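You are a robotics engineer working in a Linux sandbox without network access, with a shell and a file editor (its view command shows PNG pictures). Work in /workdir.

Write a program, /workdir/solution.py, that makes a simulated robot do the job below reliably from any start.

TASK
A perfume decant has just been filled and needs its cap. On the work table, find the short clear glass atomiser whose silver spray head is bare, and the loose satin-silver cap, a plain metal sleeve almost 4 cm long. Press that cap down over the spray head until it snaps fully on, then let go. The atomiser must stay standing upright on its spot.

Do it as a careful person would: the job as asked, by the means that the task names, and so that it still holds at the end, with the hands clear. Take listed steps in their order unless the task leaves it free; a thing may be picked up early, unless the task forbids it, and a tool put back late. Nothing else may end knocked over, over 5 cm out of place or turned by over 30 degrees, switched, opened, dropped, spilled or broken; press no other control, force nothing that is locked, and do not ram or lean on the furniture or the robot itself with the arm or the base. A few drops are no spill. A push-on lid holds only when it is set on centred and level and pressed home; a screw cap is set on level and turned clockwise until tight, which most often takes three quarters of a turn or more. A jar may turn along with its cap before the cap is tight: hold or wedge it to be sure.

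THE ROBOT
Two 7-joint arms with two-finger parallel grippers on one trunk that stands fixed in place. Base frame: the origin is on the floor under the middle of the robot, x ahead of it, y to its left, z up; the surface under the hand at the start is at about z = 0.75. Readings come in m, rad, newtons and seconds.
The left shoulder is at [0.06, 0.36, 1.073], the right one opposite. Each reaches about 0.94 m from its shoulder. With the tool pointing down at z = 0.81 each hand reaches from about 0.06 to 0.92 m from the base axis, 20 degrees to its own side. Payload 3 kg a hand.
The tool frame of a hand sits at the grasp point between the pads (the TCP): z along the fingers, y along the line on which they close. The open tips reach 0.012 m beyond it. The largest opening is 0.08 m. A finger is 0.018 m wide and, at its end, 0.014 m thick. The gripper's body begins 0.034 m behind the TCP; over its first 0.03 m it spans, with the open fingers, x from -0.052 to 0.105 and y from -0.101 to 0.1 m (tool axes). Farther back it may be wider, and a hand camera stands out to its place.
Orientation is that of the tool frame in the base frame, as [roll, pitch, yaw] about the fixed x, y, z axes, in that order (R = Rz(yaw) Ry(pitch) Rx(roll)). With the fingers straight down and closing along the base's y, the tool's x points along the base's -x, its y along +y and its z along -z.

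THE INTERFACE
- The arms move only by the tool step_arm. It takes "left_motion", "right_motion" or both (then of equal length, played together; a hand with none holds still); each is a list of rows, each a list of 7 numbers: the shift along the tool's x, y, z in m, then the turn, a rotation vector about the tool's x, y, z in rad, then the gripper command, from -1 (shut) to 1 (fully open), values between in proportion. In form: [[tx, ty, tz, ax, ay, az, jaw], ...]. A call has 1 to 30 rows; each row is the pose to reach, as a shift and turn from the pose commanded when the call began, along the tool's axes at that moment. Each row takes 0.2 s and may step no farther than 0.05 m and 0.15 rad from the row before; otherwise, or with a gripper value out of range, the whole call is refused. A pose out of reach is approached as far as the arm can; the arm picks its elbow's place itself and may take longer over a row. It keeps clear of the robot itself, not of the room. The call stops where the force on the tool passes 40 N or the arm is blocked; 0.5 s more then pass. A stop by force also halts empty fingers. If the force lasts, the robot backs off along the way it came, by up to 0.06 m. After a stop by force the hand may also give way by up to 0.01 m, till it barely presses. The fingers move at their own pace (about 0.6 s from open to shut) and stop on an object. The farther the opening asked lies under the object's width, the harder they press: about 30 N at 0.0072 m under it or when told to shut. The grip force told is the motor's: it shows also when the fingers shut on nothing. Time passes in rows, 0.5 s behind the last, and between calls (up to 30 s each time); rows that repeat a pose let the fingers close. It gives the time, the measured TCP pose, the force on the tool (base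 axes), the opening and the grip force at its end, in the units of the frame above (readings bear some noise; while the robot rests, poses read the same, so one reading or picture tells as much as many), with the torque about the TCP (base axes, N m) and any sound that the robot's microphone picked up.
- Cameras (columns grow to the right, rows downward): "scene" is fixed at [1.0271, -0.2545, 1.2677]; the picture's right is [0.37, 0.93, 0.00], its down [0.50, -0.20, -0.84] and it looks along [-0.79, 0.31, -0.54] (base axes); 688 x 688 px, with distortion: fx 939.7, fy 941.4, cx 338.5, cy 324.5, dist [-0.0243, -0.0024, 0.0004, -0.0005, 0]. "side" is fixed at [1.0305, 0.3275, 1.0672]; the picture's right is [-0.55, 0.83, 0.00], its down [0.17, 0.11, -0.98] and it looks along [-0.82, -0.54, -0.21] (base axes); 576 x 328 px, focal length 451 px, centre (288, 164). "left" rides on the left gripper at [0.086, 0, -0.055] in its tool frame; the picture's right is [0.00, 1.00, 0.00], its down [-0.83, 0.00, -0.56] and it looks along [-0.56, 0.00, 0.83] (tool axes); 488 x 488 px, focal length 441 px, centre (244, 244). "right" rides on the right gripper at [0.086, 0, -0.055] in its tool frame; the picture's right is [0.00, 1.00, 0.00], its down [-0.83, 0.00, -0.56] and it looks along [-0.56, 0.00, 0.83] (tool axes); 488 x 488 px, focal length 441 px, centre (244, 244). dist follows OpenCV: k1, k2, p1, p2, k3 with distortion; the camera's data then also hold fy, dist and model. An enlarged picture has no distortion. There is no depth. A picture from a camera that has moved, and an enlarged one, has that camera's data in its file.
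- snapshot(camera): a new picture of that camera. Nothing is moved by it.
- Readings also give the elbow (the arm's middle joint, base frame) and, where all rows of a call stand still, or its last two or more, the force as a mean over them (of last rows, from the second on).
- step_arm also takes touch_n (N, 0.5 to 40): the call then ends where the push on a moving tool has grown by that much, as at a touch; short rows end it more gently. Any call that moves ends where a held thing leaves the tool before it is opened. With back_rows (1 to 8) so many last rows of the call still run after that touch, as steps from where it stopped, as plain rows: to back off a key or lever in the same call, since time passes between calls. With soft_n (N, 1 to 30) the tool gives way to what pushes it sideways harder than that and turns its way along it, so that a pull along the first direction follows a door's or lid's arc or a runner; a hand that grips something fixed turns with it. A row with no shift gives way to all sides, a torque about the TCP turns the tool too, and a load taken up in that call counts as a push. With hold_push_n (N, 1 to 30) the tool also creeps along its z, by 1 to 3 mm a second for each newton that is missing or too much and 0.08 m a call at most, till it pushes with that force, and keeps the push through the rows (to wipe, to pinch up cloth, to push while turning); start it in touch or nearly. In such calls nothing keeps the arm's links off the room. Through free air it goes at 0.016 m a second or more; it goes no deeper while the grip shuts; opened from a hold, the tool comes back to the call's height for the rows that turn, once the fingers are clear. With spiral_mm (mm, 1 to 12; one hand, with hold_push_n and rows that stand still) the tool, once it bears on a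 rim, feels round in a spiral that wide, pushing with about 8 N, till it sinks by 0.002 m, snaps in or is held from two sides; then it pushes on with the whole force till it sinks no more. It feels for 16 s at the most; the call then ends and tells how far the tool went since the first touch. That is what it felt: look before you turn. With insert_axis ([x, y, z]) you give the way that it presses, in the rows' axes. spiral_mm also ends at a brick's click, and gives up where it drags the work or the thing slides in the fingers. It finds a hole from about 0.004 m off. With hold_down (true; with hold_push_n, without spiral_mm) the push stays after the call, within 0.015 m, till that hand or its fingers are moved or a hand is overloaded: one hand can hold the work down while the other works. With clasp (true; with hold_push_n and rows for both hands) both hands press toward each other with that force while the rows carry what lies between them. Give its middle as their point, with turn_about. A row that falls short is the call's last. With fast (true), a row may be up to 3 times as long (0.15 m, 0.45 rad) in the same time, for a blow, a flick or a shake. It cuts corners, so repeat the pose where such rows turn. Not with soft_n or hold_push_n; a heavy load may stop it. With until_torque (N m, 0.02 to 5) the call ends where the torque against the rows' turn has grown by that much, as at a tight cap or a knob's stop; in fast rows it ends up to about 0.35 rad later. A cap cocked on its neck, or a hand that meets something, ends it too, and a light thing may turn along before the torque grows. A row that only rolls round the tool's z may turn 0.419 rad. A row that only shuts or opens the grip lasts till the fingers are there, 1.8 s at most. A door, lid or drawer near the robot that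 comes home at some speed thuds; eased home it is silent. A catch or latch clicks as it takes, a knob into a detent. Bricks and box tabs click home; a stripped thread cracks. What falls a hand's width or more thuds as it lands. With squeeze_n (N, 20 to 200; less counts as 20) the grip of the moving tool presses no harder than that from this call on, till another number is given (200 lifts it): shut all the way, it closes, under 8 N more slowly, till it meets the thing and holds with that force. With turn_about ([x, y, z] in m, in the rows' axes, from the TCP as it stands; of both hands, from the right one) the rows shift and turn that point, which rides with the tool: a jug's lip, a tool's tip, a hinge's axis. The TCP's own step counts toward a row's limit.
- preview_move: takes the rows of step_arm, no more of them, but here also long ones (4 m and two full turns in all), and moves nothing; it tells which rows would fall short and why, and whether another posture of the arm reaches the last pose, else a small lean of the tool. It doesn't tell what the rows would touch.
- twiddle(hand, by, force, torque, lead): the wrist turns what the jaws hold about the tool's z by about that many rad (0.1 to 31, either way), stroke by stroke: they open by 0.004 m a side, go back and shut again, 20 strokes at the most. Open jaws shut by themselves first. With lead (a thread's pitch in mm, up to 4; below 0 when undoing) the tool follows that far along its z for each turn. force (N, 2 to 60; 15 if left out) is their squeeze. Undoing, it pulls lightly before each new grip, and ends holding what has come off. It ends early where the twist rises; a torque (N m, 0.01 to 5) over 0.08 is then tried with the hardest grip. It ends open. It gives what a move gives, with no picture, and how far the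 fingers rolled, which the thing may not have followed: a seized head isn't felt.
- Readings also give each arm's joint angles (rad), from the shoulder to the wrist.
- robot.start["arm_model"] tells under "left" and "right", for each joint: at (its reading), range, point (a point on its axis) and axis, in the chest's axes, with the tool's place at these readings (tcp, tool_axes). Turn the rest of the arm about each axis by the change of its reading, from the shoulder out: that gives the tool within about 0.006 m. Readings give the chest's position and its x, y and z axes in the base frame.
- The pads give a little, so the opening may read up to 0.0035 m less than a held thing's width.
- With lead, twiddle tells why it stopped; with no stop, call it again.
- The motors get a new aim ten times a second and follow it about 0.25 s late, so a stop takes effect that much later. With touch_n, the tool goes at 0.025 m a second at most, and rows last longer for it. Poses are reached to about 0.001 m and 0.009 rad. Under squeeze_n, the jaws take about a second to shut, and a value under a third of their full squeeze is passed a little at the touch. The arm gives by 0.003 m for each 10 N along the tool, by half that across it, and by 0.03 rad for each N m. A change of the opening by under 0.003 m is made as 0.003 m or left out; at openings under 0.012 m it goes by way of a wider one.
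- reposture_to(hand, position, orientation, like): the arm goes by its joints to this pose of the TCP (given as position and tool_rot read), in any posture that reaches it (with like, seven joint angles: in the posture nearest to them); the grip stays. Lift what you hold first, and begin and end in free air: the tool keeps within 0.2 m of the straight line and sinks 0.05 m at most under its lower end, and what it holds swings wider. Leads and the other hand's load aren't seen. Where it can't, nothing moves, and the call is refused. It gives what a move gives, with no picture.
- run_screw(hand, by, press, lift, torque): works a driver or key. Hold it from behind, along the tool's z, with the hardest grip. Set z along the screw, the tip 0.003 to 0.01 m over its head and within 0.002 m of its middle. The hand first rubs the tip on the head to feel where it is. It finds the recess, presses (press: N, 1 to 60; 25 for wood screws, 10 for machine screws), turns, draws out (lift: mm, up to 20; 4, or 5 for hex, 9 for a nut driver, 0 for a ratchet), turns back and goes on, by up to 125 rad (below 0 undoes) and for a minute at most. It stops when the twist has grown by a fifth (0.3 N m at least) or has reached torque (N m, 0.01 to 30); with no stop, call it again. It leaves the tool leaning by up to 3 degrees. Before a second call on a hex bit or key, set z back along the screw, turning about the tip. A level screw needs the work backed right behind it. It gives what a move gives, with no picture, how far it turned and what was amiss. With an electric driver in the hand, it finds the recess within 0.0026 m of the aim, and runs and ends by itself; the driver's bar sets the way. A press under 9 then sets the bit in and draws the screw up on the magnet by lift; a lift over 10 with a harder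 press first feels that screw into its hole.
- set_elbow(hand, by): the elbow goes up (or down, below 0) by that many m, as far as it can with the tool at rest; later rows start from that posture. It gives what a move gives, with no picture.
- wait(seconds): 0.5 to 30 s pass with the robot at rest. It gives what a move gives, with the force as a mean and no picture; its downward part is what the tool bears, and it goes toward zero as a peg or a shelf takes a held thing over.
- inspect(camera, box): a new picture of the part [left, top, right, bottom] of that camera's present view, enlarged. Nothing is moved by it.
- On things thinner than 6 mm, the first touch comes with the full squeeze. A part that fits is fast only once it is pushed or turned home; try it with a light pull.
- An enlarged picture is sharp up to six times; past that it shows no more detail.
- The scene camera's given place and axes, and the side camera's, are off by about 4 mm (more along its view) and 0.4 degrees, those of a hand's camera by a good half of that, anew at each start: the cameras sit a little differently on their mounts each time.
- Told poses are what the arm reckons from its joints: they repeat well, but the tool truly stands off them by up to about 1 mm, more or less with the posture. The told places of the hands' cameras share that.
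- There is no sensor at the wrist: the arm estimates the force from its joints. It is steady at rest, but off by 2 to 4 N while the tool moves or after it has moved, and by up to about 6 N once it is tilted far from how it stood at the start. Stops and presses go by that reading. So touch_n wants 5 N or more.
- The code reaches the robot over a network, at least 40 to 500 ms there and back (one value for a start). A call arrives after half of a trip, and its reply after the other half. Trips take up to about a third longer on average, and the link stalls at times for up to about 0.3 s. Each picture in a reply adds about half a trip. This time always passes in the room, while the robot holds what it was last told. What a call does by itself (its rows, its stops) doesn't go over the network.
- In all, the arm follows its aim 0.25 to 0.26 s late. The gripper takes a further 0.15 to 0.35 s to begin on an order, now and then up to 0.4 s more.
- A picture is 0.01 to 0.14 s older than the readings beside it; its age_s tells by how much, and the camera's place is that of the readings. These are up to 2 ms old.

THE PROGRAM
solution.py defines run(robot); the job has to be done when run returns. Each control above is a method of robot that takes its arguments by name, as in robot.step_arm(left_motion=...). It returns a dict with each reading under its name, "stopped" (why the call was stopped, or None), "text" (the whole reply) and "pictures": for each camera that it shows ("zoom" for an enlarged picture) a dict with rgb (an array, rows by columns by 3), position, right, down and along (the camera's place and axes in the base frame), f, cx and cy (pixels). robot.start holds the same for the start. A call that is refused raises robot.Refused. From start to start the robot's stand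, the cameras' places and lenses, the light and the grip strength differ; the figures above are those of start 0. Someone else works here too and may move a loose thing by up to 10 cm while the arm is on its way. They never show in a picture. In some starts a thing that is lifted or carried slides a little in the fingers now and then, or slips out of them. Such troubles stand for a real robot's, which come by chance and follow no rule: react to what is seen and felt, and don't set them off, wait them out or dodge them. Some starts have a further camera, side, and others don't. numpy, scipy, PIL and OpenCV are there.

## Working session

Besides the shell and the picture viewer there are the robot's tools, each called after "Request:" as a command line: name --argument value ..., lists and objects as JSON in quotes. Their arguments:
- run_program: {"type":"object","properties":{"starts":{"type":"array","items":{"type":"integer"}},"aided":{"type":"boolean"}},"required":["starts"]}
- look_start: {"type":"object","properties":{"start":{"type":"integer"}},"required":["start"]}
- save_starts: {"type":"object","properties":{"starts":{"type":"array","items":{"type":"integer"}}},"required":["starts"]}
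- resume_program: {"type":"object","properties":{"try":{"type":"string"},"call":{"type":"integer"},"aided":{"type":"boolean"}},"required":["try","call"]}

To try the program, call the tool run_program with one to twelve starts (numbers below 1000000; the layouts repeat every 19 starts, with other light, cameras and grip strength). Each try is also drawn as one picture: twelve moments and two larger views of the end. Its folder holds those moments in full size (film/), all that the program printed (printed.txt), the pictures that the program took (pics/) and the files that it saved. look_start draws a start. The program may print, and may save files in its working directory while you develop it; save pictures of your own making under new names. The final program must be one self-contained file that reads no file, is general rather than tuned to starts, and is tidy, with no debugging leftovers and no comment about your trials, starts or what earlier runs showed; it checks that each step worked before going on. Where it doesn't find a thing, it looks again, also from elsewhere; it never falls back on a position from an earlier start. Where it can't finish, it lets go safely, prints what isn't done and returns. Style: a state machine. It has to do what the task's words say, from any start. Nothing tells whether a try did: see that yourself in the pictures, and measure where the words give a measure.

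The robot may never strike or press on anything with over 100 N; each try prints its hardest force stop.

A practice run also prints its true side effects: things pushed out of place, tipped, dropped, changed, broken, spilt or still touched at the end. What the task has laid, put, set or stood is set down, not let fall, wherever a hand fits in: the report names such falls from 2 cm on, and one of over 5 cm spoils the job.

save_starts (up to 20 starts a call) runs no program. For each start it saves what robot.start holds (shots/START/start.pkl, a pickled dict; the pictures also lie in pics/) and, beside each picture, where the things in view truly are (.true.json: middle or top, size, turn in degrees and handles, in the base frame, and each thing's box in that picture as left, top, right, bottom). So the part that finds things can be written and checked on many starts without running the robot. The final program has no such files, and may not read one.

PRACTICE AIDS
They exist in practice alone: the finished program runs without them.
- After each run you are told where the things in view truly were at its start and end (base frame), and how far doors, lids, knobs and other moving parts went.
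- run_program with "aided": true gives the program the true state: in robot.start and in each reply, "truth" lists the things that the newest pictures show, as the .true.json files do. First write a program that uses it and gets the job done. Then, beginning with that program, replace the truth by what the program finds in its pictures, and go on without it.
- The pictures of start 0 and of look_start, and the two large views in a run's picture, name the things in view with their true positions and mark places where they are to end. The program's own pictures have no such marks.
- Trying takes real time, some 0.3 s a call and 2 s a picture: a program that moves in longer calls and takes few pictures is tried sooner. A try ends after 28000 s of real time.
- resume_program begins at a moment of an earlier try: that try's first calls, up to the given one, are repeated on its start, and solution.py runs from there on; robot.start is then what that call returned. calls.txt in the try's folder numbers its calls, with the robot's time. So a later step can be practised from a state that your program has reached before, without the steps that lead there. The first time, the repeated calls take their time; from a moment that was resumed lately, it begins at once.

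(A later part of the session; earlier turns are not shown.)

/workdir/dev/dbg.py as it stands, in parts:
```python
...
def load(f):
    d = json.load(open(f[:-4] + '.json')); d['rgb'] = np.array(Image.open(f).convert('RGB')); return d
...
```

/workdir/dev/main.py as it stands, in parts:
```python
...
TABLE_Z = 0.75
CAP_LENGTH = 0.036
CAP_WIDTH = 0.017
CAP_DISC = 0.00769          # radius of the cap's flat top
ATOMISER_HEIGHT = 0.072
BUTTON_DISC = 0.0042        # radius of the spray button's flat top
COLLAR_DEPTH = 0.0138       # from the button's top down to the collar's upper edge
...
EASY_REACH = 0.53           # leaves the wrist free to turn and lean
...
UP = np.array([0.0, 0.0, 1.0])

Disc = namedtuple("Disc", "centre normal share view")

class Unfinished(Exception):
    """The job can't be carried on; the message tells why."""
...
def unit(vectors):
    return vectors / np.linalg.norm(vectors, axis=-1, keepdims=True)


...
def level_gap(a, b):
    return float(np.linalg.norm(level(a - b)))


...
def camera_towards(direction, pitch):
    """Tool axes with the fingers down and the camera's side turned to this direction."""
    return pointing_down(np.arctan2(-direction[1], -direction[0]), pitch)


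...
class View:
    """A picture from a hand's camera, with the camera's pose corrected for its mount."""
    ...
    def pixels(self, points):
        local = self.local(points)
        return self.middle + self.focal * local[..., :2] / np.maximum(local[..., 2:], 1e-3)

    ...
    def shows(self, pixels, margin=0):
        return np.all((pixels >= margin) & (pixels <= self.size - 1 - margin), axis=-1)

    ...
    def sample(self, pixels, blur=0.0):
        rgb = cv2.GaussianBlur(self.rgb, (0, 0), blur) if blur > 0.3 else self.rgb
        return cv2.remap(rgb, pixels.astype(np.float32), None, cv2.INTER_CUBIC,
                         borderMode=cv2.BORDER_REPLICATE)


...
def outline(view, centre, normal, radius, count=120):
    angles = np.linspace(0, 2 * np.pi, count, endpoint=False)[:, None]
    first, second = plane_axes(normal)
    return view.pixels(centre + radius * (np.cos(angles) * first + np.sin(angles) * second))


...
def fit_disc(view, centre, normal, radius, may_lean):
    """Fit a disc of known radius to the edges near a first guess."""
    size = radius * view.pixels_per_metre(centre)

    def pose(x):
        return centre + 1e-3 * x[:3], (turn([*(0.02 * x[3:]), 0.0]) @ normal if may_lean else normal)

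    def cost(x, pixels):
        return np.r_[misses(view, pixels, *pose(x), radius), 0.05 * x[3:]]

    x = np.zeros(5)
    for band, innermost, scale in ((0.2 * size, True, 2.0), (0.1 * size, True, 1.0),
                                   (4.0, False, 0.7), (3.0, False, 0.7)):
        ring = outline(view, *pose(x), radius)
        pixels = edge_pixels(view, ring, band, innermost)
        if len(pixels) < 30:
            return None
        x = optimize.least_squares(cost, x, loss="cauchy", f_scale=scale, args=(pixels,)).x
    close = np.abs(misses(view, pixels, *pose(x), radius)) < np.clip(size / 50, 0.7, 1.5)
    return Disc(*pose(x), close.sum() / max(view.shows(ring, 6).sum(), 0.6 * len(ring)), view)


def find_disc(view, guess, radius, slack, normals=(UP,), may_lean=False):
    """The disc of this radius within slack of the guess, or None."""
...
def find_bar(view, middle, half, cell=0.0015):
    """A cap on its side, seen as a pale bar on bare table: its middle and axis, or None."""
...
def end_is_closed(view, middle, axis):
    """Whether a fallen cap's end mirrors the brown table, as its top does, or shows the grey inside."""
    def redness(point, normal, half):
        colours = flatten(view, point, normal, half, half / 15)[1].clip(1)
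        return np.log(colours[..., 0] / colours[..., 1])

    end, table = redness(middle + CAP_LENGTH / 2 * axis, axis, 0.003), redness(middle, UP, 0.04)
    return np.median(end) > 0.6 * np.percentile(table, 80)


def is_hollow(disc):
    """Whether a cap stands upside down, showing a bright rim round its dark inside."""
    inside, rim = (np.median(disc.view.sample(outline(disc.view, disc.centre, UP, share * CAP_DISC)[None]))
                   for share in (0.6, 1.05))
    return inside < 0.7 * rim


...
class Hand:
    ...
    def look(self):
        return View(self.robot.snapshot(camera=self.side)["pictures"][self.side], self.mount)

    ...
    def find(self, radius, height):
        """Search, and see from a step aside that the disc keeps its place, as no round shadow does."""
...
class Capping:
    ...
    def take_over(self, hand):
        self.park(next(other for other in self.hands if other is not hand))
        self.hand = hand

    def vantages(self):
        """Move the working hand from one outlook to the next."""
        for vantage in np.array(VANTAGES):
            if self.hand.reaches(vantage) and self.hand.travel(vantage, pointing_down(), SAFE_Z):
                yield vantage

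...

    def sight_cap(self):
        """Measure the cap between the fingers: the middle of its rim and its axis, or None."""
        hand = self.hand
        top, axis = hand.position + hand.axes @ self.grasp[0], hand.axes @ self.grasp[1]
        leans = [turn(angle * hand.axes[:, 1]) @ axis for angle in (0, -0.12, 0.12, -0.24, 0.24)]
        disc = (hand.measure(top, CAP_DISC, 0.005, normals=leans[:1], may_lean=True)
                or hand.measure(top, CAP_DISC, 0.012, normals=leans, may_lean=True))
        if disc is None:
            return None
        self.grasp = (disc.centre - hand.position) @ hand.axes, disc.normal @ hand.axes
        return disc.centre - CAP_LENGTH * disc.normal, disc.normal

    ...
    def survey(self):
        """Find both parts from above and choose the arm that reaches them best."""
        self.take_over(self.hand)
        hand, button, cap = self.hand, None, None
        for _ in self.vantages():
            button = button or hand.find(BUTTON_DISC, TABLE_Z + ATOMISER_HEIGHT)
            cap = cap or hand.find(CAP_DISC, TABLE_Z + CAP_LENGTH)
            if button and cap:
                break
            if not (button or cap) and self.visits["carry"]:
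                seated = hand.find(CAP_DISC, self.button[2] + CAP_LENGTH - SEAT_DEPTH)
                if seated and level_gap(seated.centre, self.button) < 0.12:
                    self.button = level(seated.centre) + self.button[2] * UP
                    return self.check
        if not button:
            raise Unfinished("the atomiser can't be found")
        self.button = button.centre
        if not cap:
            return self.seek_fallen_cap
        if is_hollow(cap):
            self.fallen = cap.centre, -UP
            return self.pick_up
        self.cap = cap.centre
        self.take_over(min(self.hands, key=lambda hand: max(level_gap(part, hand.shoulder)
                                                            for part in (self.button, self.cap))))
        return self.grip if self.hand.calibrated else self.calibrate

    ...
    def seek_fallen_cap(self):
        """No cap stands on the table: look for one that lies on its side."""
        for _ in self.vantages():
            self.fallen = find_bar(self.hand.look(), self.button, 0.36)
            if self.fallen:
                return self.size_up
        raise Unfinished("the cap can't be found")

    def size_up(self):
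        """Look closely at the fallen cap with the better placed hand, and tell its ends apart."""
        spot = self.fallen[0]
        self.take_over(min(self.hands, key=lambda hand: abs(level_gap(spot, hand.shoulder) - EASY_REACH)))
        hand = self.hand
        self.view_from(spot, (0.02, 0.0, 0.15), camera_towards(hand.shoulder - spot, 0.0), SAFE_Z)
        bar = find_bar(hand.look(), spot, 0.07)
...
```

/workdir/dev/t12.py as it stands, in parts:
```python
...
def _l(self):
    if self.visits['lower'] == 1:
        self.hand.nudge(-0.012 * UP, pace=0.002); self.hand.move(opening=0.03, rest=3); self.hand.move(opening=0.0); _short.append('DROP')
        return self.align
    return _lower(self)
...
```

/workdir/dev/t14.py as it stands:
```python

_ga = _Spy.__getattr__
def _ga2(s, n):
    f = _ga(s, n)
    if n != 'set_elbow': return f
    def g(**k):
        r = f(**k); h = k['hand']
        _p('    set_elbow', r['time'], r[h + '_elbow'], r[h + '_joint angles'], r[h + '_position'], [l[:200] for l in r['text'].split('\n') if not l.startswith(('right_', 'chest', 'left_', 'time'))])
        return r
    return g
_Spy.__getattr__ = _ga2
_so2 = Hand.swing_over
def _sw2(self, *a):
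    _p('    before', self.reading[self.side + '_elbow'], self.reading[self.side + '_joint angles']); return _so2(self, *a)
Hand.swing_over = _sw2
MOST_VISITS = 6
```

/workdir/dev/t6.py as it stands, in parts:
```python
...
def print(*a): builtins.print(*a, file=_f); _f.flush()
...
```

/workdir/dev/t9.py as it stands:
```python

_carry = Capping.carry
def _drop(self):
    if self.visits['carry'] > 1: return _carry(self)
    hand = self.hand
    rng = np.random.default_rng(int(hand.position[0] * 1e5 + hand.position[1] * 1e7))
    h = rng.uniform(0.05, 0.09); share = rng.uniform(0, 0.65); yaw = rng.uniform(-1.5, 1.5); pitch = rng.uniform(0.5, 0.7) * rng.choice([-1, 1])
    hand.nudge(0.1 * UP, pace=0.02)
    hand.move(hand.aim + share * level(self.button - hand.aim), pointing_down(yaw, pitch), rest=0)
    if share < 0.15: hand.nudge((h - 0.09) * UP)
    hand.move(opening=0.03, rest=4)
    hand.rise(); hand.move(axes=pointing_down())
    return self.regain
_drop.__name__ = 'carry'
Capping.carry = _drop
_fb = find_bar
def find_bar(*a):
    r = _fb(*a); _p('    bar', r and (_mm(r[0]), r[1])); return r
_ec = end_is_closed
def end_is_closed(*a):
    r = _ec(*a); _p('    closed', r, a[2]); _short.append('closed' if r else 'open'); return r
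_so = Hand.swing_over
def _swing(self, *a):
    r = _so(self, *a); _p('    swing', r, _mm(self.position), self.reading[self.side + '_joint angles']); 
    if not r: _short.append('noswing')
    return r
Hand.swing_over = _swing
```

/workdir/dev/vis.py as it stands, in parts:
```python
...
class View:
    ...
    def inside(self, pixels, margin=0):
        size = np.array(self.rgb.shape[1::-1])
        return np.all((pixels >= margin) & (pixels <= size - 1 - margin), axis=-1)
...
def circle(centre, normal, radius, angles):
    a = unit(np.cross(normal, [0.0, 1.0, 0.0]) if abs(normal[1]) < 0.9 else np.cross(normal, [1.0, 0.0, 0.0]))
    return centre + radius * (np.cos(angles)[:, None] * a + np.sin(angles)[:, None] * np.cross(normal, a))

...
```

```bash
cd /workdir && cp dev/main.py dev/main_v6.py && python3 - <<'EOF'
p='dev/main.py'; s=open(p).read()
def rep(a,b,n=1):
    global s
    assert s.count(a)==n,(s.count(a),a)
    s=s.replace(a,b)
rep('''CAP_DISC = 0.00769          # radius of the cap's flat top
''','''CAP_DISC = 0.00769          # radius of the cap's flat top
CAP_BORE = 0.00725          # radius of its open end
''')
rep('"centre normal share view"','"centre normal radius share view"')
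rep('''    return Disc(*pose(x), close.sum() / max(view.shows(ring, 6).sum(), 0.6 * len(ring)), view)
''','''    share = close.sum() / max(view.shows(ring, 6).sum(), 0.6 * len(ring))
    return Disc(*pose(x), radius, share, view)
''')
rep('''    inside, rim = (np.median(disc.view.sample(outline(disc.view, disc.centre, UP, share * CAP_DISC)[None]))
                   for share in (0.6, 1.05))
    return inside < 0.7 * rim
''','''    def brightness(radius):
        return np.median(disc.view.sample(outline(disc.view, disc.centre, UP, radius)[None]))

    return brightness(0.6 * disc.radius) < 0.7 * brightness(1.05 * disc.radius)
''')
rep('''        if not cap:
            return self.seek_fallen_cap
        if is_hollow(cap):
            self.fallen = cap.centre, -UP
            return self.pick_up
''','''        if not cap or is_hollow(cap):
            return self.seek_fallen_cap
''')
rep('''        """No cap stands on the table: look for one that lies on its side."""
        for _ in self.vantages():
            self.fallen = find_bar(self.hand.look(), self.button, 0.36)
            if self.fallen:
                return self.size_up
        raise Unfinished("the cap can't be found")

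    def size_up(self):
        """Look closely at the fallen cap with the better placed hand, and tell its ends apart."""
        spot = self.fallen[0]
        self.take_over(min(self.hands, key=lambda hand: abs(level_gap(spot, hand.shoulder) - EASY_REACH)))
        hand = self.hand
''','''        """Look for the cap on its side or upside down, and choose the better placed hand."""
        for _ in self.vantages():
            self.fallen = find_bar(self.hand.look(), self.button, 0.36) or self.find_upside_down()
            if self.fallen:
                spot, axis = self.fallen
                self.take_over(min(self.hands,
                                   key=lambda hand: abs(level_gap(spot, hand.shoulder) - EASY_REACH)))
                return self.pick_up if axis[2] else self.size_up
        raise Unfinished("the cap can't be found")

    def size_up(self):
        """Look closely at the lying cap and tell its ends apart."""
        hand, spot = self.hand, self.fallen[0]
''')
rep('''    def sight_cap(self):
''','''    def find_upside_down(self):
        """The place of a cap that stands on its top, and the way to its closed end, or None."""
        bore = self.hand.find(CAP_BORE, TABLE_Z + CAP_LENGTH)
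        return (bore.centre, -UP) if bore and is_hollow(bore) else None

    def sight_cap(self):
''')
open(p,'w').write(s)
EOF
grep -n -e ' closed' -e '== size_up' -e '== pick_up' runs/033_start41/log.txt; awk '/== seek_fallen/{c++} c==1' runs/033_start41/log.txt | cut -c1-140 | sed -n 1,22p
python3 - <<'EOF'
import pickle, numpy as np
from PIL import Image
P=pickle.load(open('/workdir/runs/033_start41/pics.pkl','rb'))
print(len(P), [np.asarray(p['rgb']).shape[0] for p in P[36:48]])
ims=[Image.fromarray(np.asarray(P[i]['rgb'],np.uint8)).resize((400,400)) for i in (41,42,46)]
W=Image.new('RGB',(1200,400))
for k,i in enumerate(ims): W.paste(i,(400*k,0))
W.save('/workdir/dev/fp.png')
EOF
```

```text
123:== size_up right
132:    closed True [-0.2   0.98 -0.  ]
133:== pick_up left
== seek_fallen_cap right
  112.1 r p[ 420.     0.  1019.6] e[ 0.  -0.  -0.4] F[-1.7, 0.5, -1.3] w0.0333 g0.0 
    truth [('atomiser', [0.57, -0.09, 0.777], 0, 90.0), (' overcap', [0.548, 0.162, 0.758], 90, 11.0)]
    bar None
  114.9 r p[ 460.2 -120.2  999.6] e[ 0.2 -0.2 -0.4] F[0.3, 1.3, -0.5] w0.0333 g0.1 
    truth [('atomiser', [0.57, -0.09, 0.777], 0, 90.0), (' overcap', [0.548, 0.162, 0.758], 90, 11.0)]
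    bar None
  118.5 r p[460.  119.5 999.6] e[ 0.  -0.5 -0.4] F[-0.5, -2.6, -1.9] w0.0333 g0.2 
    truth [(' overcap', [0.548, 0.162, 0.758], 90, 11.0), ('atomiser', [0.57, -0.09, 0.777], 0, 90.0)]
    bar (array([548.01, 162.1 , 758.5 ]), array([ 0.2 , -0.98,  0.  ]))
== size_up right
  120.7 r p[ 460.7  119.5 1069.7] e[ 0.7 -0.5 -0.3] F[-0.6, -1.3, -1.1] w0.0333 g0.0 
  126.0 r p[ 400.5 -504.1 1069.6] e[ 0.6   0.04 -0.4 ] F[0.2, 0.3, -1.1] w0.0333 g0.2 
  130.0 l p[566.7 154.4 970. ] e[ 0.15 -0.19  0.  ] F[-2.8, 0.4, -0.7] w0.0799 g0.0 
  131.6 l p[567.1 154.6 908.9] e[0.55 0.01 0.4 ] F[-2.2, 2.2, 0.1] w0.0799 g0.0 
    truth [(' overcap', [0.548, 0.162, 0.758], 90, 11.0), ('atomiser', [0.57, -0.09, 0.777], 0, 90.0)]
    bar (array([545.51, 160.1 , 758.5 ]), array([ 0.2 , -0.98,  0.  ]))
  135.0 l p[534.2 216.4 896.8] e[ 0.08 -0.99  0.14] F[-3.2, -2.2, -0.6] w0.0799 g0.0 
    truth [(' overcap', [0.548, 0.162, 0.758], 90, 11.0), ('atomiser', [0.57, -0.09, 0.777], 0, 90.0)]
    closed True [-0.2   0.98 -0.  ]
== pick_up left
  137.0 l p[534.3 216.4 896.8] e[ 0.18 -0.99  0.14] F[-3.3, -2.3, -0.6] w0.0598 g0.1 
79 [488, 488, 488, 488, 488, 488, 488, 488, 488, 488, 488, 488]
```

View /workdir/dev/fp.png

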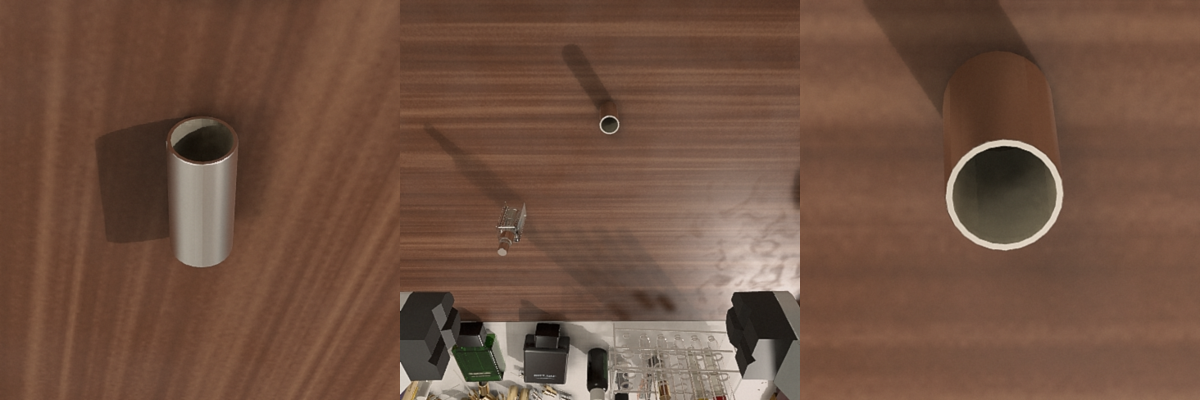

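```bash
cd /workdir && python3 - <<'EOF'
p='dev/main.py'; s=open(p).read()
def rep(a,b,n=1):
    global s
    assert s.count(a)==n,(s.count(a),a)
    s=s.replace(a,b)
rep('''    """Whether a fallen cap's end mirrors the brown table, as its top does, or shows the grey inside."""
''','''    """Whether a lying cap's end mirrors the brown table, as its top does, or shows the grey inside."""
''')
rep('''    end, table = redness(middle + CAP_LENGTH / 2 * axis, axis, 0.003), redness(middle, UP, 0.04)
    return np.median(end) > 0.6 * np.percentile(table, 80)
''','''    guess = middle + CAP_LENGTH / 2 * axis
    bore = find_disc(view, guess, CAP_BORE, 0.008, normals=(axis,))
    end, table = redness(bore.centre if bore else guess, axis, 0.003), redness(middle, UP, 0.04)
    return np.median(end) > 0.6 * np.percentile(table, 80)
''')
open(p,'w').write(s)
EOF
cat > dev/endtest.py <<'EOF'
import sys,glob,re,pickle,numpy as np,cv2
sys.path.insert(0,'dev'); import main as M, main_v6 as O
from PIL import Image
tiles=[]
num=lambda t:np.array([float(x) for x in re.findall(r'-?\d+\.?\d*(?:e[-+]?\d+)?',t)])
for lg in sorted(glob.glob('runs/0[23]*/log.txt')):
    L=open(lg).read().split('\n')
    if not any(l.startswith('    closed') for l in L): continue
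    try: P=pickle.load(open(lg.replace('log.txt','pics.pkl'),'rb'))
    except Exception: continue
    mounts={'l':np.zeros(6),'r':np.zeros(6)}; side='r'; n=0
    for l in L:
        m=re.match(r'  [\d.]+ ([lr]) p\[(.*?)\]',l)
        if m: side=m[1]; tcp=num(m[2])/1e3
        if l.startswith('    mount'): mounts[side]=num(l)[:6]/1e3
        if l.startswith('    bar (a'): mid=num(l)[:3]/1e3
        if l.startswith('    closed'):
            n+=1
            if n>3: break
            ax=M.unit(num(l)[:3])
            want=tcp+M.camera_towards(ax,M.LYING_PITCH)@[0.086,0,-0.055]
            pic=min(P,key=lambda p:np.linalg.norm(np.array(p['position'])-want))
            if np.linalg.norm(np.array(pic['position'])-want)>0.006: continue
            v=M.View(pic,mounts[side])
            a,b=O.end_is_closed(v,mid,ax),M.end_is_closed(v,mid,ax)
            d=M.find_disc(v,mid+0.018*ax,M.CAP_BORE,0.008,normals=(ax,))
            u=v.pixels(mid+0.018*ax).astype(int); im=np.array(pic['rgb'],np.uint8).copy()
            cv2.circle(im,tuple(map(int,u)),3,(0,255,0),-1)
            if d: cv2.circle(im,tuple(map(int,v.pixels(d.centre))),3,(255,0,255),-1)
            t=np.array(Image.fromarray(im).crop((u[0]-80,u[1]-70,u[0]+80,u[1]+90)).resize((130,130)))
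            cv2.putText(t,'%s>%s'%('OC'[int(a)],'OC'[int(b)]),(2,14),0,0.55,(255,255,0),2); tiles.append(t)
print(len(tiles))
while len(tiles)%11: tiles.append(np.zeros_like(tiles[0]))
Image.fromarray(np.vstack([np.hstack(tiles[i:i+11]) for i in range(0,len(tiles),11)])).save('dev/fp.png')
EOF
python3 dev/endtest.py
```

```text
40
```

View /workdir/dev/fp.png

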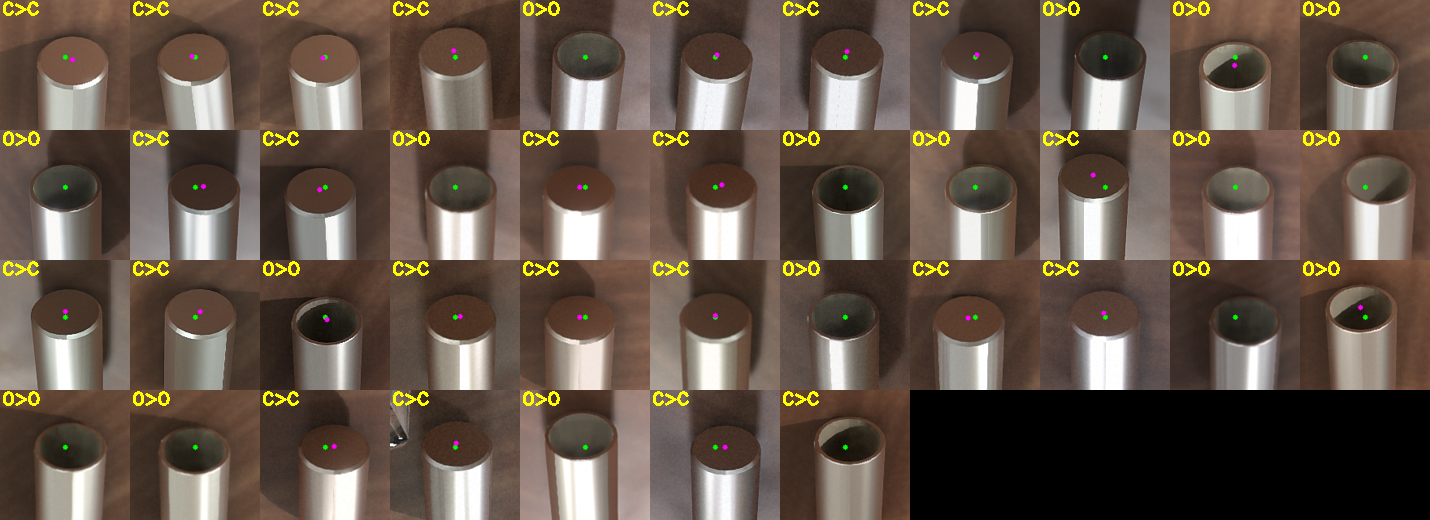

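```bash
cd /workdir && python3 - <<'EOF'
p='dev/main.py'; s=open(p).read()
def rep(a,b,n=1):
    global s
    assert s.count(a)==n,(s.count(a),a)
    s=s.replace(a,b)
rep('''    """Whether a lying cap's end mirrors the brown table, as its top does, or shows the grey inside."""
''','''    """Whether a lying cap's end is a clean disc that mirrors the brown table, not the grey inside."""
''')
rep('''    guess = middle + CAP_LENGTH / 2 * axis
    bore = find_disc(view, guess, CAP_BORE, 0.008, normals=(axis,))
    end, table = redness(bore.centre if bore else guess, axis, 0.003), redness(middle, UP, 0.04)
    return np.median(end) > 0.6 * np.percentile(table, 80)
''','''    disc = find_disc(view, middle + CAP_LENGTH / 2 * axis, CAP_DISC, 0.008, normals=(axis,))
    if disc is None:
        return False
    end, table = redness(disc.centre, axis, 0.003), redness(middle, UP, 0.04)
    return np.median(end) > 0.6 * np.percentile(table, 80)
''')
open(p,'w').write(s)
EOF
sed -i "s/^            d=M.find_disc/            if a!=b: print('differs',lg,n,a,b)\n            d=M.find_disc/" dev/endtest.py && python3 dev/endtest.py
cat dev/main.py dev/wrap.py dev/t9.py dev/t14.py > solution.py
```

```text
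differs runs/033_start41/log.txt 1 True False
40
```

Request:
run_program --starts '[41,47,48,49,50,51]' --aided true

```text
start 41: the program ran to its end; ended at 298 s after 185 calls; force stops 0; side effects: none; picture: runs/034_start41/film.png
truly, at the start (base frame, m): spray pump middle [0.57, -0.09, 0.787], turned 90.0 degrees; toner cap middle [0.801, -0.264, 0.918], turned 178.0 degrees; toner bottle middle [0.801, -0.264, 0.835], turned 178.0 degrees; short silver-capped atomiser button middle [0.57, -0.09, 0.817], slid to -0.0 (shut 0.0, open 0.003); sample cap middle [0.833, -0.239, 0.815], turned 90.0 degrees; sample cap middle [0.842, -0.261, 0.814], turned 90.0 degrees; long satin overcap middle [0.57, 0.05, 0.768], turned 90.0 degrees; wide sample cap middle [0.858, -0.26, 0.813], turned 90.0 degrees; flacon cap middle [0.779, -0.179, 0.764], turned 93.0 degrees; short silver-capped perfume atomiser middle [0.57, -0.09, 0.777], turned 90.0 degrees; white-capped sample tube middle [0.833, -0.239, 0.781], turned 90.0 degrees; yellow-capped sample tube middle [0.842, -0.261, 0.781], turned 90.0 degrees; lettered box lid middle [0.672, -0.504, 0.778], turned 91.0 degrees; wide frosted sample tube middle [0.858, -0.26, 0.78], turned 90.0 degrees; green perfume flacon middle [0.831, -0.176, 0.764], turned 93.0 degrees; test tube middle [0.803, 0.167, 0.832], turned 90.0 degrees
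truly, at the end (base frame, m): spray pump middle [0.57, -0.09, 0.787], turned 90.0 degrees; long satin overcap middle [0.57, -0.09, 0.816], turned -41.0 degrees; short silver-capped atomiser button middle [0.57, -0.09, 0.817], slid to -0.0 (shut 0.0, open 0.003); short silver-capped perfume atomiser middle [0.57, -0.09, 0.777], turned 90.0 degrees; toner cap middle [0.801, -0.264, 0.918], turned 178.0 degrees; flacon cap middle [0.783, -0.071, 0.764], turned 84.0 degrees; flacon cap middle [0.779, -0.179, 0.764], turned 93.0 degrees; test tube middle [0.796, 0.067, 0.832], turned 90.0 degrees; test tube middle [0.798, 0.092, 0.832], turned 90.0 degrees; toner bottle middle [0.801, -0.264, 0.835], turned 178.0 degrees; dropper cap middle [0.847, 0.0, 0.806], turned 125.0 degrees; test tube middle [0.8, 0.117, 0.832], turned 90.0 degrees; sample cap middle [0.833, -0.239, 0.815], turned 90.0 degrees; black perfume flacon middle [0.836, -0.077, 0.764], turned 84.0 degrees; wide sample cap middle [0.827, 0.09, 0.82], turned 90.0 degrees; green perfume flacon middle [0.831, -0.176, 0.764], turned 93.0 degrees
truly, parts that move: short silver-capped atomiser button slides from 0 (shut) to 3 (open) mm: -0 at the start, -0 to -0 on the way, -0 at the end
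The cap is snapped on and the atomiser stands upright.
survey calibrate grip regain survey seek_fallen_cap size_up closed pick_up | stand_up | withdraw survey grip carry align lower | press heard: snap check finish

start 47: the program ran to its end; ended at 424 s after 290 calls; force stops 0; side effects: none; picture: runs/034_start47/film.png
truly, at the start (base frame, m): spray pump middle [0.62, -0.04, 0.787], turned 90.0 degrees; long satin overcap middle [0.62, 0.1, 0.768], turned 90.0 degrees; test tube middle [0.853, 0.217, 0.832], turned 90.0 degrees; test tube middle [0.852, 0.192, 0.832], turned 90.0 degrees; test tube middle [0.85, 0.167, 0.832], turned 90.0 degrees; test tube middle [0.848, 0.142, 0.832], turned 90.0 degrees; test tube middle [0.846, 0.117, 0.832], turned 90.0 degrees; square sample cap middle [0.881, 0.19, 0.842], turned 86.0 degrees; square sample cap middle [0.882, 0.215, 0.838], turned 98.0 degrees; short silver-capped atomiser button middle [0.62, -0.04, 0.817], slid to -0.0 (shut 0.0, open 0.003); wide sample cap middle [0.877, 0.14, 0.82], turned 90.0 degrees; test tube rack middle [0.863, 0.154, 0.786], turned 86.0 degrees; yellow-capped sample vial middle [0.881, 0.19, 0.798], turned 86.0 degrees; white wiping cloth middle [0.725, 0.47, 0.754], its own corners [[0.788, 0.413, 0.754], [0.771, 0.542, 0.754], [0.662, 0.527, 0.754], [0.68, 0.398, 0.755]], 100% lying open; short silver-capped perfume atomiser middle [0.62, -0.04, 0.777], turned 90.0 degrees; gold-capped sample vial middle [0.877, 0.14, 0.787], turned 90.0 degrees
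truly, at the end (base frame, m): spray pump middle [0.62, -0.039, 0.787], turned 91.0 degrees; long satin overcap middle [0.62, -0.039, 0.816], turned -167.0 degrees; short silver-capped atomiser button middle [0.62, -0.039, 0.817], slid to -0.0 (shut 0.0, open 0.003); short silver-capped perfume atomiser middle [0.62, -0.039, 0.777], turned 91.0 degrees; toner cap middle [0.851, -0.214, 0.918], turned 178.0 degrees; flacon cap middle [0.833, -0.021, 0.764], turned 84.0 degrees; flacon cap middle [0.829, -0.129, 0.764], turned 93.0 degrees; test tube middle [0.846, 0.117, 0.832], turned 90.0 degrees; test tube middle [0.848, 0.142, 0.832], turned 90.0 degrees; toner bottle middle [0.851, -0.214, 0.835], turned 178.0 degrees; dropper cap middle [0.896, 0.049, 0.806], turned 125.0 degrees; test tube middle [0.85, 0.167, 0.832], turned 90.0 degrees; sample cap middle [0.883, -0.189, 0.815], turned 90.0 degrees; black perfume flacon middle [0.886, -0.027, 0.764], turned 84.0 degrees; wide sample cap middle [0.877, 0.14, 0.82], turned 90.0 degrees; dropper bottle middle [0.896, 0.049, 0.785], turned 125.0 degrees
truly, parts that move: short silver-capped atomiser button slides from 0 (shut) to 3 (open) mm: -0 at the start, -0 to -0 on the way, -0 at the end; silver button slides from 0 (shut) to 3 (open) mm: -0 at the start, -0 to -0 on the way, -0 at the end
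The cap is snapped on and the atomiser stands upright.
survey calibrate grip heard: thud regain survey seek_fallen_cap size_up closed pick_up | lay_down | withdraw survey seek_fallen_cap size_up none open pick_up | stand_up | withdraw survey calibrate grip carry align lower | | press heard: snap check finish

start 48: the program ran to its end; ended at 356 s after 275 calls; force stops 0; side effects: none; picture: runs/034_start48/film.png
truly, at the start (base frame, m): spray pump middle [0.52, -0.09, 0.787], turned 90.0 degrees; long satin overcap middle [0.52, 0.05, 0.768], turned 90.0 degrees; short silver-capped atomiser button middle [0.52, -0.09, 0.817], slid to -0.0 (shut 0.0, open 0.003); test tube middle [0.75, 0.117, 0.832], turned 90.0 degrees; test tube middle [0.752, 0.142, 0.832], turned 90.0 degrees; test tube middle [0.748, 0.092, 0.832], turned 90.0 degrees; test tube middle [0.753, 0.167, 0.832], turned 90.0 degrees; test tube middle [0.746, 0.067, 0.832], turned 90.0 degrees; short silver-capped perfume atomiser middle [0.52, -0.09, 0.777], turned 90.0 degrees; toner cap middle [0.751, -0.264, 0.918], turned 178.0 degrees; square sample cap middle [0.781, 0.14, 0.842], turned 86.0 degrees; square sample cap middle [0.782, 0.165, 0.838], turned 98.0 degrees; wide sample cap middle [0.777, 0.09, 0.82], turned 90.0 degrees; test tube rack middle [0.763, 0.104, 0.786], turned 86.0 degrees; yellow-capped sample vial middle [0.781, 0.14, 0.798], turned 86.0 degrees; toner bottle middle [0.751, -0.264, 0.835], turned 178.0 degrees
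truly, at the end (base frame, m): spray pump middle [0.52, -0.09, 0.787], turned 90.0 degrees; long satin overcap middle [0.52, -0.09, 0.816], turned -134.0 degrees; short silver-capped atomiser button middle [0.52, -0.09, 0.817], slid to -0.0 (shut 0.0, open 0.003); short silver-capped perfume atomiser middle [0.52, -0.09, 0.777], turned 90.0 degrees; toner cap middle [0.751, -0.264, 0.918], turned 178.0 degrees; flacon cap middle [0.733, -0.071, 0.764], turned 84.0 degrees; flacon cap middle [0.729, -0.179, 0.764], turned 93.0 degrees; test tube middle [0.746, 0.067, 0.832], turned 91.0 degrees; test tube middle [0.748, 0.092, 0.832], turned 91.0 degrees; toner bottle middle [0.751, -0.264, 0.835], turned 178.0 degrees; dropper cap middle [0.797, 0.0, 0.806], turned 125.0 degrees; large storage basket middle [0.626, 0.482, 0.83], turned 89.0 degrees; sample cap middle [0.783, -0.239, 0.815], turned 90.0 degrees; test tube middle [0.749, 0.117, 0.832], turned 91.0 degrees; black perfume flacon middle [0.786, -0.077, 0.764], turned 84.0 degrees; wide sample cap middle [0.777, 0.09, 0.82], turned 90.0 degrees
truly, parts that move: short silver-capped atomiser button slides from 0 (shut) to 3 (open) mm: -0 at the start, -0 to -0 on the way, -0 at the end
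The cap is snapped on and the atomiser stands upright.
survey calibrate grip heard: thud regain survey seek_fallen_cap size_up closed pick_up | noswing | lay_down | withdraw survey seek_fallen_cap size_up open pick_up | stand_up | withdraw survey grip carry align lower | press heard: snap check finish

start 49: the program ran to its end; ended at 156 s after 111 calls; force stops 0; side effects: none; picture: runs/034_start49/film.png
truly, at the start (base frame, m): spray pump middle [0.57, -0.09, 0.787], turned 90.0 degrees; lettered box lid middle [0.672, -0.504, 0.778], turned 91.0 degrees; toner cap middle [0.801, -0.264, 0.918], turned 178.0 degrees; flat gift box middle [0.672, -0.504, 0.77], turned 91.0 degrees; toner bottle middle [0.801, -0.264, 0.835], turned 178.0 degrees; long satin overcap middle [0.57, 0.05, 0.768], turned 90.0 degrees; sample cap middle [0.842, -0.261, 0.814], turned 90.0 degrees; short silver-capped atomiser button middle [0.57, -0.09, 0.817], slid to -0.0 (shut 0.0, open 0.003); wide sample cap middle [0.858, -0.26, 0.813], turned 90.0 degrees; yellow-capped sample tube middle [0.842, -0.261, 0.781], turned 90.0 degrees; test tube middle [0.8, 0.117, 0.832], turned 90.0 degrees; test tube middle [0.802, 0.142, 0.832], turned 90.0 degrees; flacon cap middle [0.779, -0.179, 0.764], turned 93.0 degrees; test tube middle [0.798, 0.092, 0.832], turned 90.0 degrees; test tube middle [0.803, 0.167, 0.832], turned 90.0 degrees; short silver-capped perfume atomiser middle [0.57, -0.09, 0.777], turned 90.0 degrees
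truly, at the end (base frame, m): spray pump middle [0.57, -0.089, 0.787], turned 90.0 degrees; long satin overcap middle [0.57, -0.089, 0.816], turned 105.0 degrees; short silver-capped atomiser button middle [0.57, -0.089, 0.817], slid to -0.0 (shut 0.0, open 0.003); short silver-capped perfume atomiser middle [0.57, -0.089, 0.777], turned 90.0 degrees; toner cap middle [0.801, -0.264, 0.918], turned 178.0 degrees; flacon cap middle [0.783, -0.071, 0.764], turned 84.0 degrees; flacon cap middle [0.779, -0.179, 0.764], turned 93.0 degrees; test tube middle [0.796, 0.067, 0.832], turned 90.0 degrees; test tube middle [0.798, 0.092, 0.832], turned 90.0 degrees; toner bottle middle [0.801, -0.264, 0.835], turned 178.0 degrees; dropper cap middle [0.847, 0.0, 0.806], turned 125.0 degrees; test tube middle [0.8, 0.117, 0.832], turned 90.0 degrees; black perfume flacon middle [0.836, -0.077, 0.764], turned 84.0 degrees; wide sample cap middle [0.827, 0.09, 0.82], turned 90.0 degrees; green perfume flacon middle [0.831, -0.176, 0.764], turned 93.0 degrees; dropper bottle middle [0.847, 0.0, 0.785], turned 125.0 degrees
truly, parts that move: short silver-capped atomiser button slides from 0 (shut) to 3 (open) mm: -0 at the start, -0 to -0 on the way, -0 at the end
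The cap is snapped on and the atomiser stands upright.
survey calibrate grip SLIP regain survey grip carry align lower | press heard: snap check finish

start 50: the program ran to its end; ended at 237 s after 141 calls; force stops 0; side effects: decant work overcap tipped; picture: runs/034_start50/film.png
truly, at the start (base frame, m): spray pump middle [0.52, -0.09, 0.787], turned 90.0 degrees; test tube middle [0.753, 0.167, 0.832], turned 90.0 degrees; test tube middle [0.752, 0.142, 0.832], turned 90.0 degrees; square sample cap middle [0.782, 0.165, 0.838], turned 98.0 degrees; square sample cap middle [0.781, 0.14, 0.842], turned 86.0 degrees; toner cap middle [0.751, -0.264, 0.918], turned 178.0 degrees; test tube middle [0.75, 0.117, 0.832], turned 90.0 degrees; test tube middle [0.748, 0.092, 0.832], turned 90.0 degrees; slim glass vial middle [0.78, 0.346, 0.819], turned 88.0 degrees; test tube middle [0.746, 0.067, 0.832], turned 90.0 degrees; slim glass vial middle [0.781, 0.365, 0.819], turned 88.0 degrees; red-capped sample vial middle [0.782, 0.165, 0.796], turned 98.0 degrees; wide sample cap middle [0.777, 0.09, 0.82], turned 90.0 degrees; yellow-capped sample vial middle [0.781, 0.14, 0.798], turned 86.0 degrees; slim glass vial middle [0.783, 0.384, 0.819], turned 88.0 degrees; test tube rack middle [0.763, 0.104, 0.786], turned 86.0 degrees
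truly, at the end (base frame, m): spray pump middle [0.52, -0.09, 0.787], turned 90.0 degrees; test tube middle [0.749, 0.066, 0.832], turned 88.0 degrees; test tube middle [0.751, 0.091, 0.832], turned 90.0 degrees; test tube middle [0.752, 0.116, 0.832], turned 93.0 degrees; wide sample cap middle [0.78, 0.089, 0.82], turned 90.0 degrees; test tube middle [0.755, 0.141, 0.832], turned 90.0 degrees; square sample cap middle [0.783, 0.139, 0.842], turned 86.0 degrees; dropper cap middle [0.797, 0.0, 0.806], turned 125.0 degrees; test tube middle [0.755, 0.165, 0.832], turned 91.0 degrees; dropper cap middle [0.816, 0.035, 0.804], turned 120.0 degrees; square sample cap middle [0.785, 0.164, 0.838], turned 98.0 degrees; test tube rack middle [0.766, 0.103, 0.786], turned 86.0 degrees; gold-capped sample vial middle [0.78, 0.089, 0.787], turned 90.0 degrees; long satin overcap middle [0.663, 0.064, 0.758], turned 105.0 degrees; yellow-capped sample vial middle [0.783, 0.139, 0.798], turned 86.0 degrees; dropper bottle middle [0.797, 0.0, 0.785], turned 125.0 degrees
truly, parts that move: short silver-capped atomiser button slides from 0 (shut) to 3 (open) mm: -0 at the start, -0 to -0 on the way, -0 at the end
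Not done: the cap is not known to be snapped on, as the fallen cap lies where the hand can't take it.
survey calibrate grip heard: thud regain survey seek_fallen_cap size_up none open pick_up | | | | | | | | give_up >

start 51: the program ran to its end; ended at 302 s after 175 calls; force stops 0; side effects: none; picture: runs/034_start51/film.png
truly, at the start (base frame, m): spray pump middle [0.57, -0.09, 0.787], turned 90.0 degrees; toner cap middle [0.801, -0.264, 0.918], turned 178.0 degrees; long satin overcap middle [0.57, 0.05, 0.768], turned 90.0 degrees; lettered box lid middle [0.672, -0.504, 0.778], turned 91.0 degrees; test tube middle [0.803, 0.167, 0.832], turned 90.0 degrees; test tube middle [0.802, 0.142, 0.832], turned 90.0 degrees; large storage basket middle [0.676, 0.482, 0.83], turned 89.0 degrees; white wiping cloth middle [0.675, 0.42, 0.754], its own corners [[0.738, 0.364, 0.754], [0.72, 0.492, 0.754], [0.611, 0.477, 0.754], [0.629, 0.348, 0.755]], 100% lying open; toner bottle middle [0.801, -0.264, 0.835], turned 178.0 degrees; test tube middle [0.8, 0.117, 0.832], turned 90.0 degrees; short silver-capped atomiser button middle [0.57, -0.09, 0.817], slid to -0.0 (shut 0.0, open 0.003); test tube middle [0.798, 0.092, 0.832], turned 90.0 degrees; square sample cap middle [0.832, 0.165, 0.838], turned 98.0 degrees; flat gift box middle [0.672, -0.504, 0.77], turned 91.0 degrees; square sample cap middle [0.831, 0.14, 0.842], turned 86.0 degrees; test tube middle [0.796, 0.067, 0.832], turned 90.0 degrees
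truly, at the end (base frame, m): spray pump middle [0.57, -0.09, 0.787], turned 90.0 degrees; long satin overcap middle [0.57, -0.09, 0.816], turned -57.0 degrees; short silver-capped atomiser button middle [0.57, -0.09, 0.817], slid to -0.0 (shut 0.0, open 0.003); short silver-capped perfume atomiser middle [0.57, -0.09, 0.777], turned 90.0 degrees; toner cap middle [0.801, -0.264, 0.918], turned 178.0 degrees; flacon cap middle [0.783, -0.071, 0.764], turned 84.0 degrees; flacon cap middle [0.779, -0.179, 0.764], turned 93.0 degrees; test tube middle [0.796, 0.067, 0.832], turned 90.0 degrees; test tube middle [0.798, 0.092, 0.832], turned 90.0 degrees; toner bottle middle [0.801, -0.264, 0.835], turned 178.0 degrees; dropper cap middle [0.847, 0.0, 0.806], turned 125.0 degrees; test tube middle [0.8, 0.117, 0.832], turned 90.0 degrees; sample cap middle [0.833, -0.239, 0.815], turned 90.0 degrees; black perfume flacon middle [0.836, -0.077, 0.764], turned 84.0 degrees; wide sample cap middle [0.827, 0.09, 0.82], turned 90.0 degrees; dropper bottle middle [0.847, 0.0, 0.785], turned 125.0 degrees
truly, parts that move: short silver-capped atomiser button slides from 0 (shut) to 3 (open) mm: -0 at the start, -0 to -0 on the way, -0 at the end
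The cap is snapped on and the atomiser stands upright.
survey calibrate grip heard: thud regain survey seek_fallen_cap size_up closed pick_up | stand_up | withdraw survey grip carry align lower | press heard: snap check finish
```

```bash
cd /workdir && awk '/== pick_up/{c++} c==1' runs/034_start50/log.txt | grep -v -e before -e set_elbow | cut -c1-200 | sed -n '1,12p;$p' ; tail -6 runs/034_start50/log.txt | cut -c1-260; grep -c . runs/034_start50/log.txt
python3 - <<'EOF'
s=open('/workdir/dev/t12.py').read()
open('/workdir/dev/t15.py','w').write(s.split('def _l(self)')[0])
EOF
cat dev/main.py dev/wrap.py dev/t15.py dev/t14.py > solution.py
```

```text
== pick_up left
  112.2 l p[602.6  49.7 897.3] e[-0.67 -0.63  0.64] F[1.5, 0.7, 1.2] w0.0601 g0.1 
  113.6 l p[602.7  50.2 969.9] e[-0.57 -0.13 -0.1 ] F[1.3, 0.8, 0.6] w0.0601 g0.1 
  117.1 l p[672.1  68.2 970.7] e[-0.15 -0.61  0.7 ] F[-0.9, 0.8, 2.1] w0.0601 g0.2 
  122.0 l p[672.6  68.4 970.5] e[ 0.35 -0.41  0.5 ] F[-0.9, -0.6, 1.2] w0.0601 g0.1 
    swing True [672.6  68.4 970.5] [0.058, 0.777, 0.48, 1.232, -0.066, 1.503, -2.402]
  126.8 l p[716.9  80.3 882.7] e[-0.49 -0.61 -0.33] F[-0.8, 1.0, 3.4] w0.0601 g0.1 
  128.4 l p[715.8  78.8 881.3] e[-0.68 -1.87  0.48] F[-2.4, -0.2, 3.5] w0.0601 g0.1 ['stopped in row 1 (left hand): the force on the tool changed by as much as was asked; the commanded pose now li']
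  129.7 l p[717.1  79.8 969.2] e[ 0.62 -0.87 -0.8 ] F[-0.4, -0.4, 2.5] w0.0601 g0.0 
  133.4 l p[660.3  65.1 970.1] e[ 0.61 -0.35  0.1 ] F[0.1, 0.7, 1.3] w0.0601 g0.1 
  137.3 l p[660.1  64.7 970.2] e[ 0.41 -0.75  0.2 ] F[0.0, 1.1, 0.6] w0.0601 g0.0 
    swing True [660.1  64.7 970.2] [-0.009, 0.604, 0.466, 1.543, 0.131, 1.194, -1.963]
  236.7 l p[702.5  50.4 939.9] e[0. 0. 0.] F[-0.6, 0.5, 3.0] w0.0601 g0.1 ['left hand out of reach, approached as far as the arm can: row 3 (row 3: the arm is stretched; short by 0.03 m ']
  229.1 l p[662.7  65.7 971.3] e[3.01 0.25 1.3 ] F[-0.8, 0.9, 1.3] w0.0601 g0.1 
    swing True [662.7  65.7 971.3] [0.096, 0.857, 0.583, 1.107, -0.342, 1.686, -2.887]
  233.9 l p[705.   49.  884.4] e[1.69 0.32 1.37] F[-1.8, 1.1, 1.5] w0.0601 g0.0 
  235.3 l p[704.   49.6 881.3] e[ 1.22  0.71 -0.37] F[-2.0, 0.5, 1.1] w0.0601 g0.1 ['stopped in row 1 (left hand): the force on the tool changed by as much as was asked; the commanded pose now li']
== give_up left
  236.7 l p[702.5  50.4 939.9] e[0. 0. 0.] F[-0.6, 0.5, 3.0] w0.0601 g0.1 ['left hand out of reach, approached as far as the arm can: row 3 (row 3: the arm is stretched; short by 0.03 m ']
205
```

Request:
run_program --starts '[52,55]' --aided true

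```text
start 52: the program ran to its end; ended at 549 s after 370 calls; force stops 0; side effects: none; picture: runs/035_start52/film.png
truly, at the start (base frame, m): spray pump middle [0.57, -0.09, 0.787], turned 90.0 degrees; test tube middle [0.803, 0.167, 0.832], turned 90.0 degrees; test tube middle [0.802, 0.142, 0.832], turned 90.0 degrees; short silver-capped atomiser button middle [0.57, -0.09, 0.817], slid to -0.0 (shut 0.0, open 0.003); test tube middle [0.8, 0.117, 0.832], turned 90.0 degrees; test tube middle [0.798, 0.092, 0.832], turned 90.0 degrees; square sample cap middle [0.831, 0.14, 0.842], turned 86.0 degrees; square sample cap middle [0.832, 0.165, 0.838], turned 98.0 degrees; test tube middle [0.796, 0.067, 0.832], turned 90.0 degrees; long satin overcap middle [0.57, 0.05, 0.768], turned 90.0 degrees; wide sample cap middle [0.827, 0.09, 0.82], turned 90.0 degrees; short silver-capped perfume atomiser middle [0.57, -0.09, 0.777], turned 90.0 degrees; toner cap middle [0.801, -0.264, 0.918], turned 178.0 degrees; yellow-capped sample vial middle [0.831, 0.14, 0.798], turned 86.0 degrees; red-capped sample vial middle [0.832, 0.165, 0.796], turned 98.0 degrees; test tube rack middle [0.813, 0.104, 0.786], turned 86.0 degrees
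truly, at the end (base frame, m): spray pump middle [0.57, -0.09, 0.787], turned 90.0 degrees; long satin overcap middle [0.456, 0.01, 0.768], turned -28.0 degrees; short silver-capped atomiser button middle [0.57, -0.09, 0.817], slid to -0.0 (shut 0.0, open 0.003); short silver-capped perfume atomiser middle [0.57, -0.09, 0.777], turned 90.0 degrees; lettered box lid middle [0.672, -0.504, 0.778], turned 91.0 degrees; test tube middle [0.796, 0.067, 0.832], turned 90.0 degrees; flat gift box middle [0.672, -0.504, 0.77], turned 91.0 degrees; test tube middle [0.798, 0.092, 0.832], turned 90.0 degrees; test tube middle [0.8, 0.117, 0.832], turned 90.0 degrees; flacon cap middle [0.783, -0.071, 0.764], turned 84.0 degrees; test tube middle [0.802, 0.142, 0.832], turned 90.0 degrees; test tube middle [0.803, 0.167, 0.832], turned 90.0 degrees; wide sample cap middle [0.827, 0.09, 0.82], turned 90.0 degrees; test tube rack middle [0.813, 0.104, 0.786], turned 86.0 degrees
truly, parts that move: short silver-capped atomiser button slides from 0 (shut) to 3 (open) mm: -0 at the start, -0 to -0 on the way, -0 at the end
Not done: the cap is not known to be snapped on, as the step 'survey' keeps failing.
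survey calibrate grip regain survey seek_fallen_cap size_up none open FLIPPED pick_up | stand_up | withdraw survey seek_fallen_cap pick_up | tip_over | withdraw survey seek_fallen_cap size_up none open pick_up | stand_up | withdraw survey seek_fallen_cap pick_up | tip_over | withdraw survey seek_fallen_cap size_up closed pick_up | stand_up | withdraw give_up

start 55: the program ran to its end; ended at 500 s after 305 calls; force stops 0; side effects: none; picture: runs/035_start55/film.png
truly, at the start (base frame, m): spray pump middle [0.57, -0.09, 0.787], turned 90.0 degrees; toner cap middle [0.801, -0.264, 0.918], turned 178.0 degrees; long satin overcap middle [0.57, 0.05, 0.768], turned 90.0 degrees; short silver-capped atomiser button middle [0.57, -0.09, 0.817], slid to -0.0 (shut 0.0, open 0.003); toner bottle middle [0.801, -0.264, 0.835], turned 178.0 degrees; lettered box lid middle [0.672, -0.504, 0.778], turned 91.0 degrees; short silver-capped perfume atomiser middle [0.57, -0.09, 0.777], turned 90.0 degrees; test tube middle [0.803, 0.167, 0.832], turned 90.0 degrees; test tube middle [0.802, 0.142, 0.832], turned 90.0 degrees; test tube middle [0.8, 0.117, 0.832], turned 90.0 degrees; test tube middle [0.798, 0.092, 0.832], turned 90.0 degrees; flat gift box middle [0.672, -0.504, 0.77], turned 91.0 degrees; test tube middle [0.796, 0.067, 0.832], turned 90.0 degrees; flacon cap middle [0.779, -0.179, 0.764], turned 93.0 degrees; wide sample cap middle [0.858, -0.26, 0.813], turned 90.0 degrees; wide sample cap middle [0.827, 0.09, 0.82], turned 90.0 degrees
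truly, at the end (base frame, m): spray pump middle [0.569, -0.09, 0.787], turned 91.0 degrees; long satin overcap middle [0.569, -0.09, 0.816], turned 73.0 degrees; short silver-capped atomiser button middle [0.569, -0.09, 0.817], slid to -0.0 (shut 0.0, open 0.003); short silver-capped perfume atomiser middle [0.569, -0.09, 0.777], turned 91.0 degrees; toner cap middle [0.801, -0.264, 0.918], turned 178.0 degrees; flacon cap middle [0.783, -0.071, 0.764], turned 84.0 degrees; flacon cap middle [0.779, -0.179, 0.764], turned 93.0 degrees; test tube middle [0.796, 0.067, 0.832], turned 90.0 degrees; test tube middle [0.798, 0.092, 0.832], turned 90.0 degrees; toner bottle middle [0.801, -0.264, 0.835], turned 178.0 degrees; dropper cap middle [0.846, -0.001, 0.806], turned 125.0 degrees; test tube middle [0.8, 0.117, 0.832], turned 90.0 degrees; sample cap middle [0.833, -0.239, 0.815], turned 90.0 degrees; black perfume flacon middle [0.836, -0.077, 0.764], turned 84.0 degrees; wide sample cap middle [0.827, 0.09, 0.82], turned 90.0 degrees; green perfume flacon middle [0.831, -0.176, 0.764], turned 93.0 degrees
truly, parts that move: short silver-capped atomiser button slides from 0 (shut) to 3 (open) mm: -0 at the start, -0 to -0 on the way, -0 at the end
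The cap is snapped on and the atomiser stands upright.
survey calibrate grip regain survey seek_fallen_cap size_up none open FLIPPED pick_up | stand_up | withdraw survey seek_fallen_cap pick_up | tip_over | withdraw survey seek_fallen_cap size_up closed pick_up | stand_up | withdraw survey grip carry align lower | press heard: snap check finish
```

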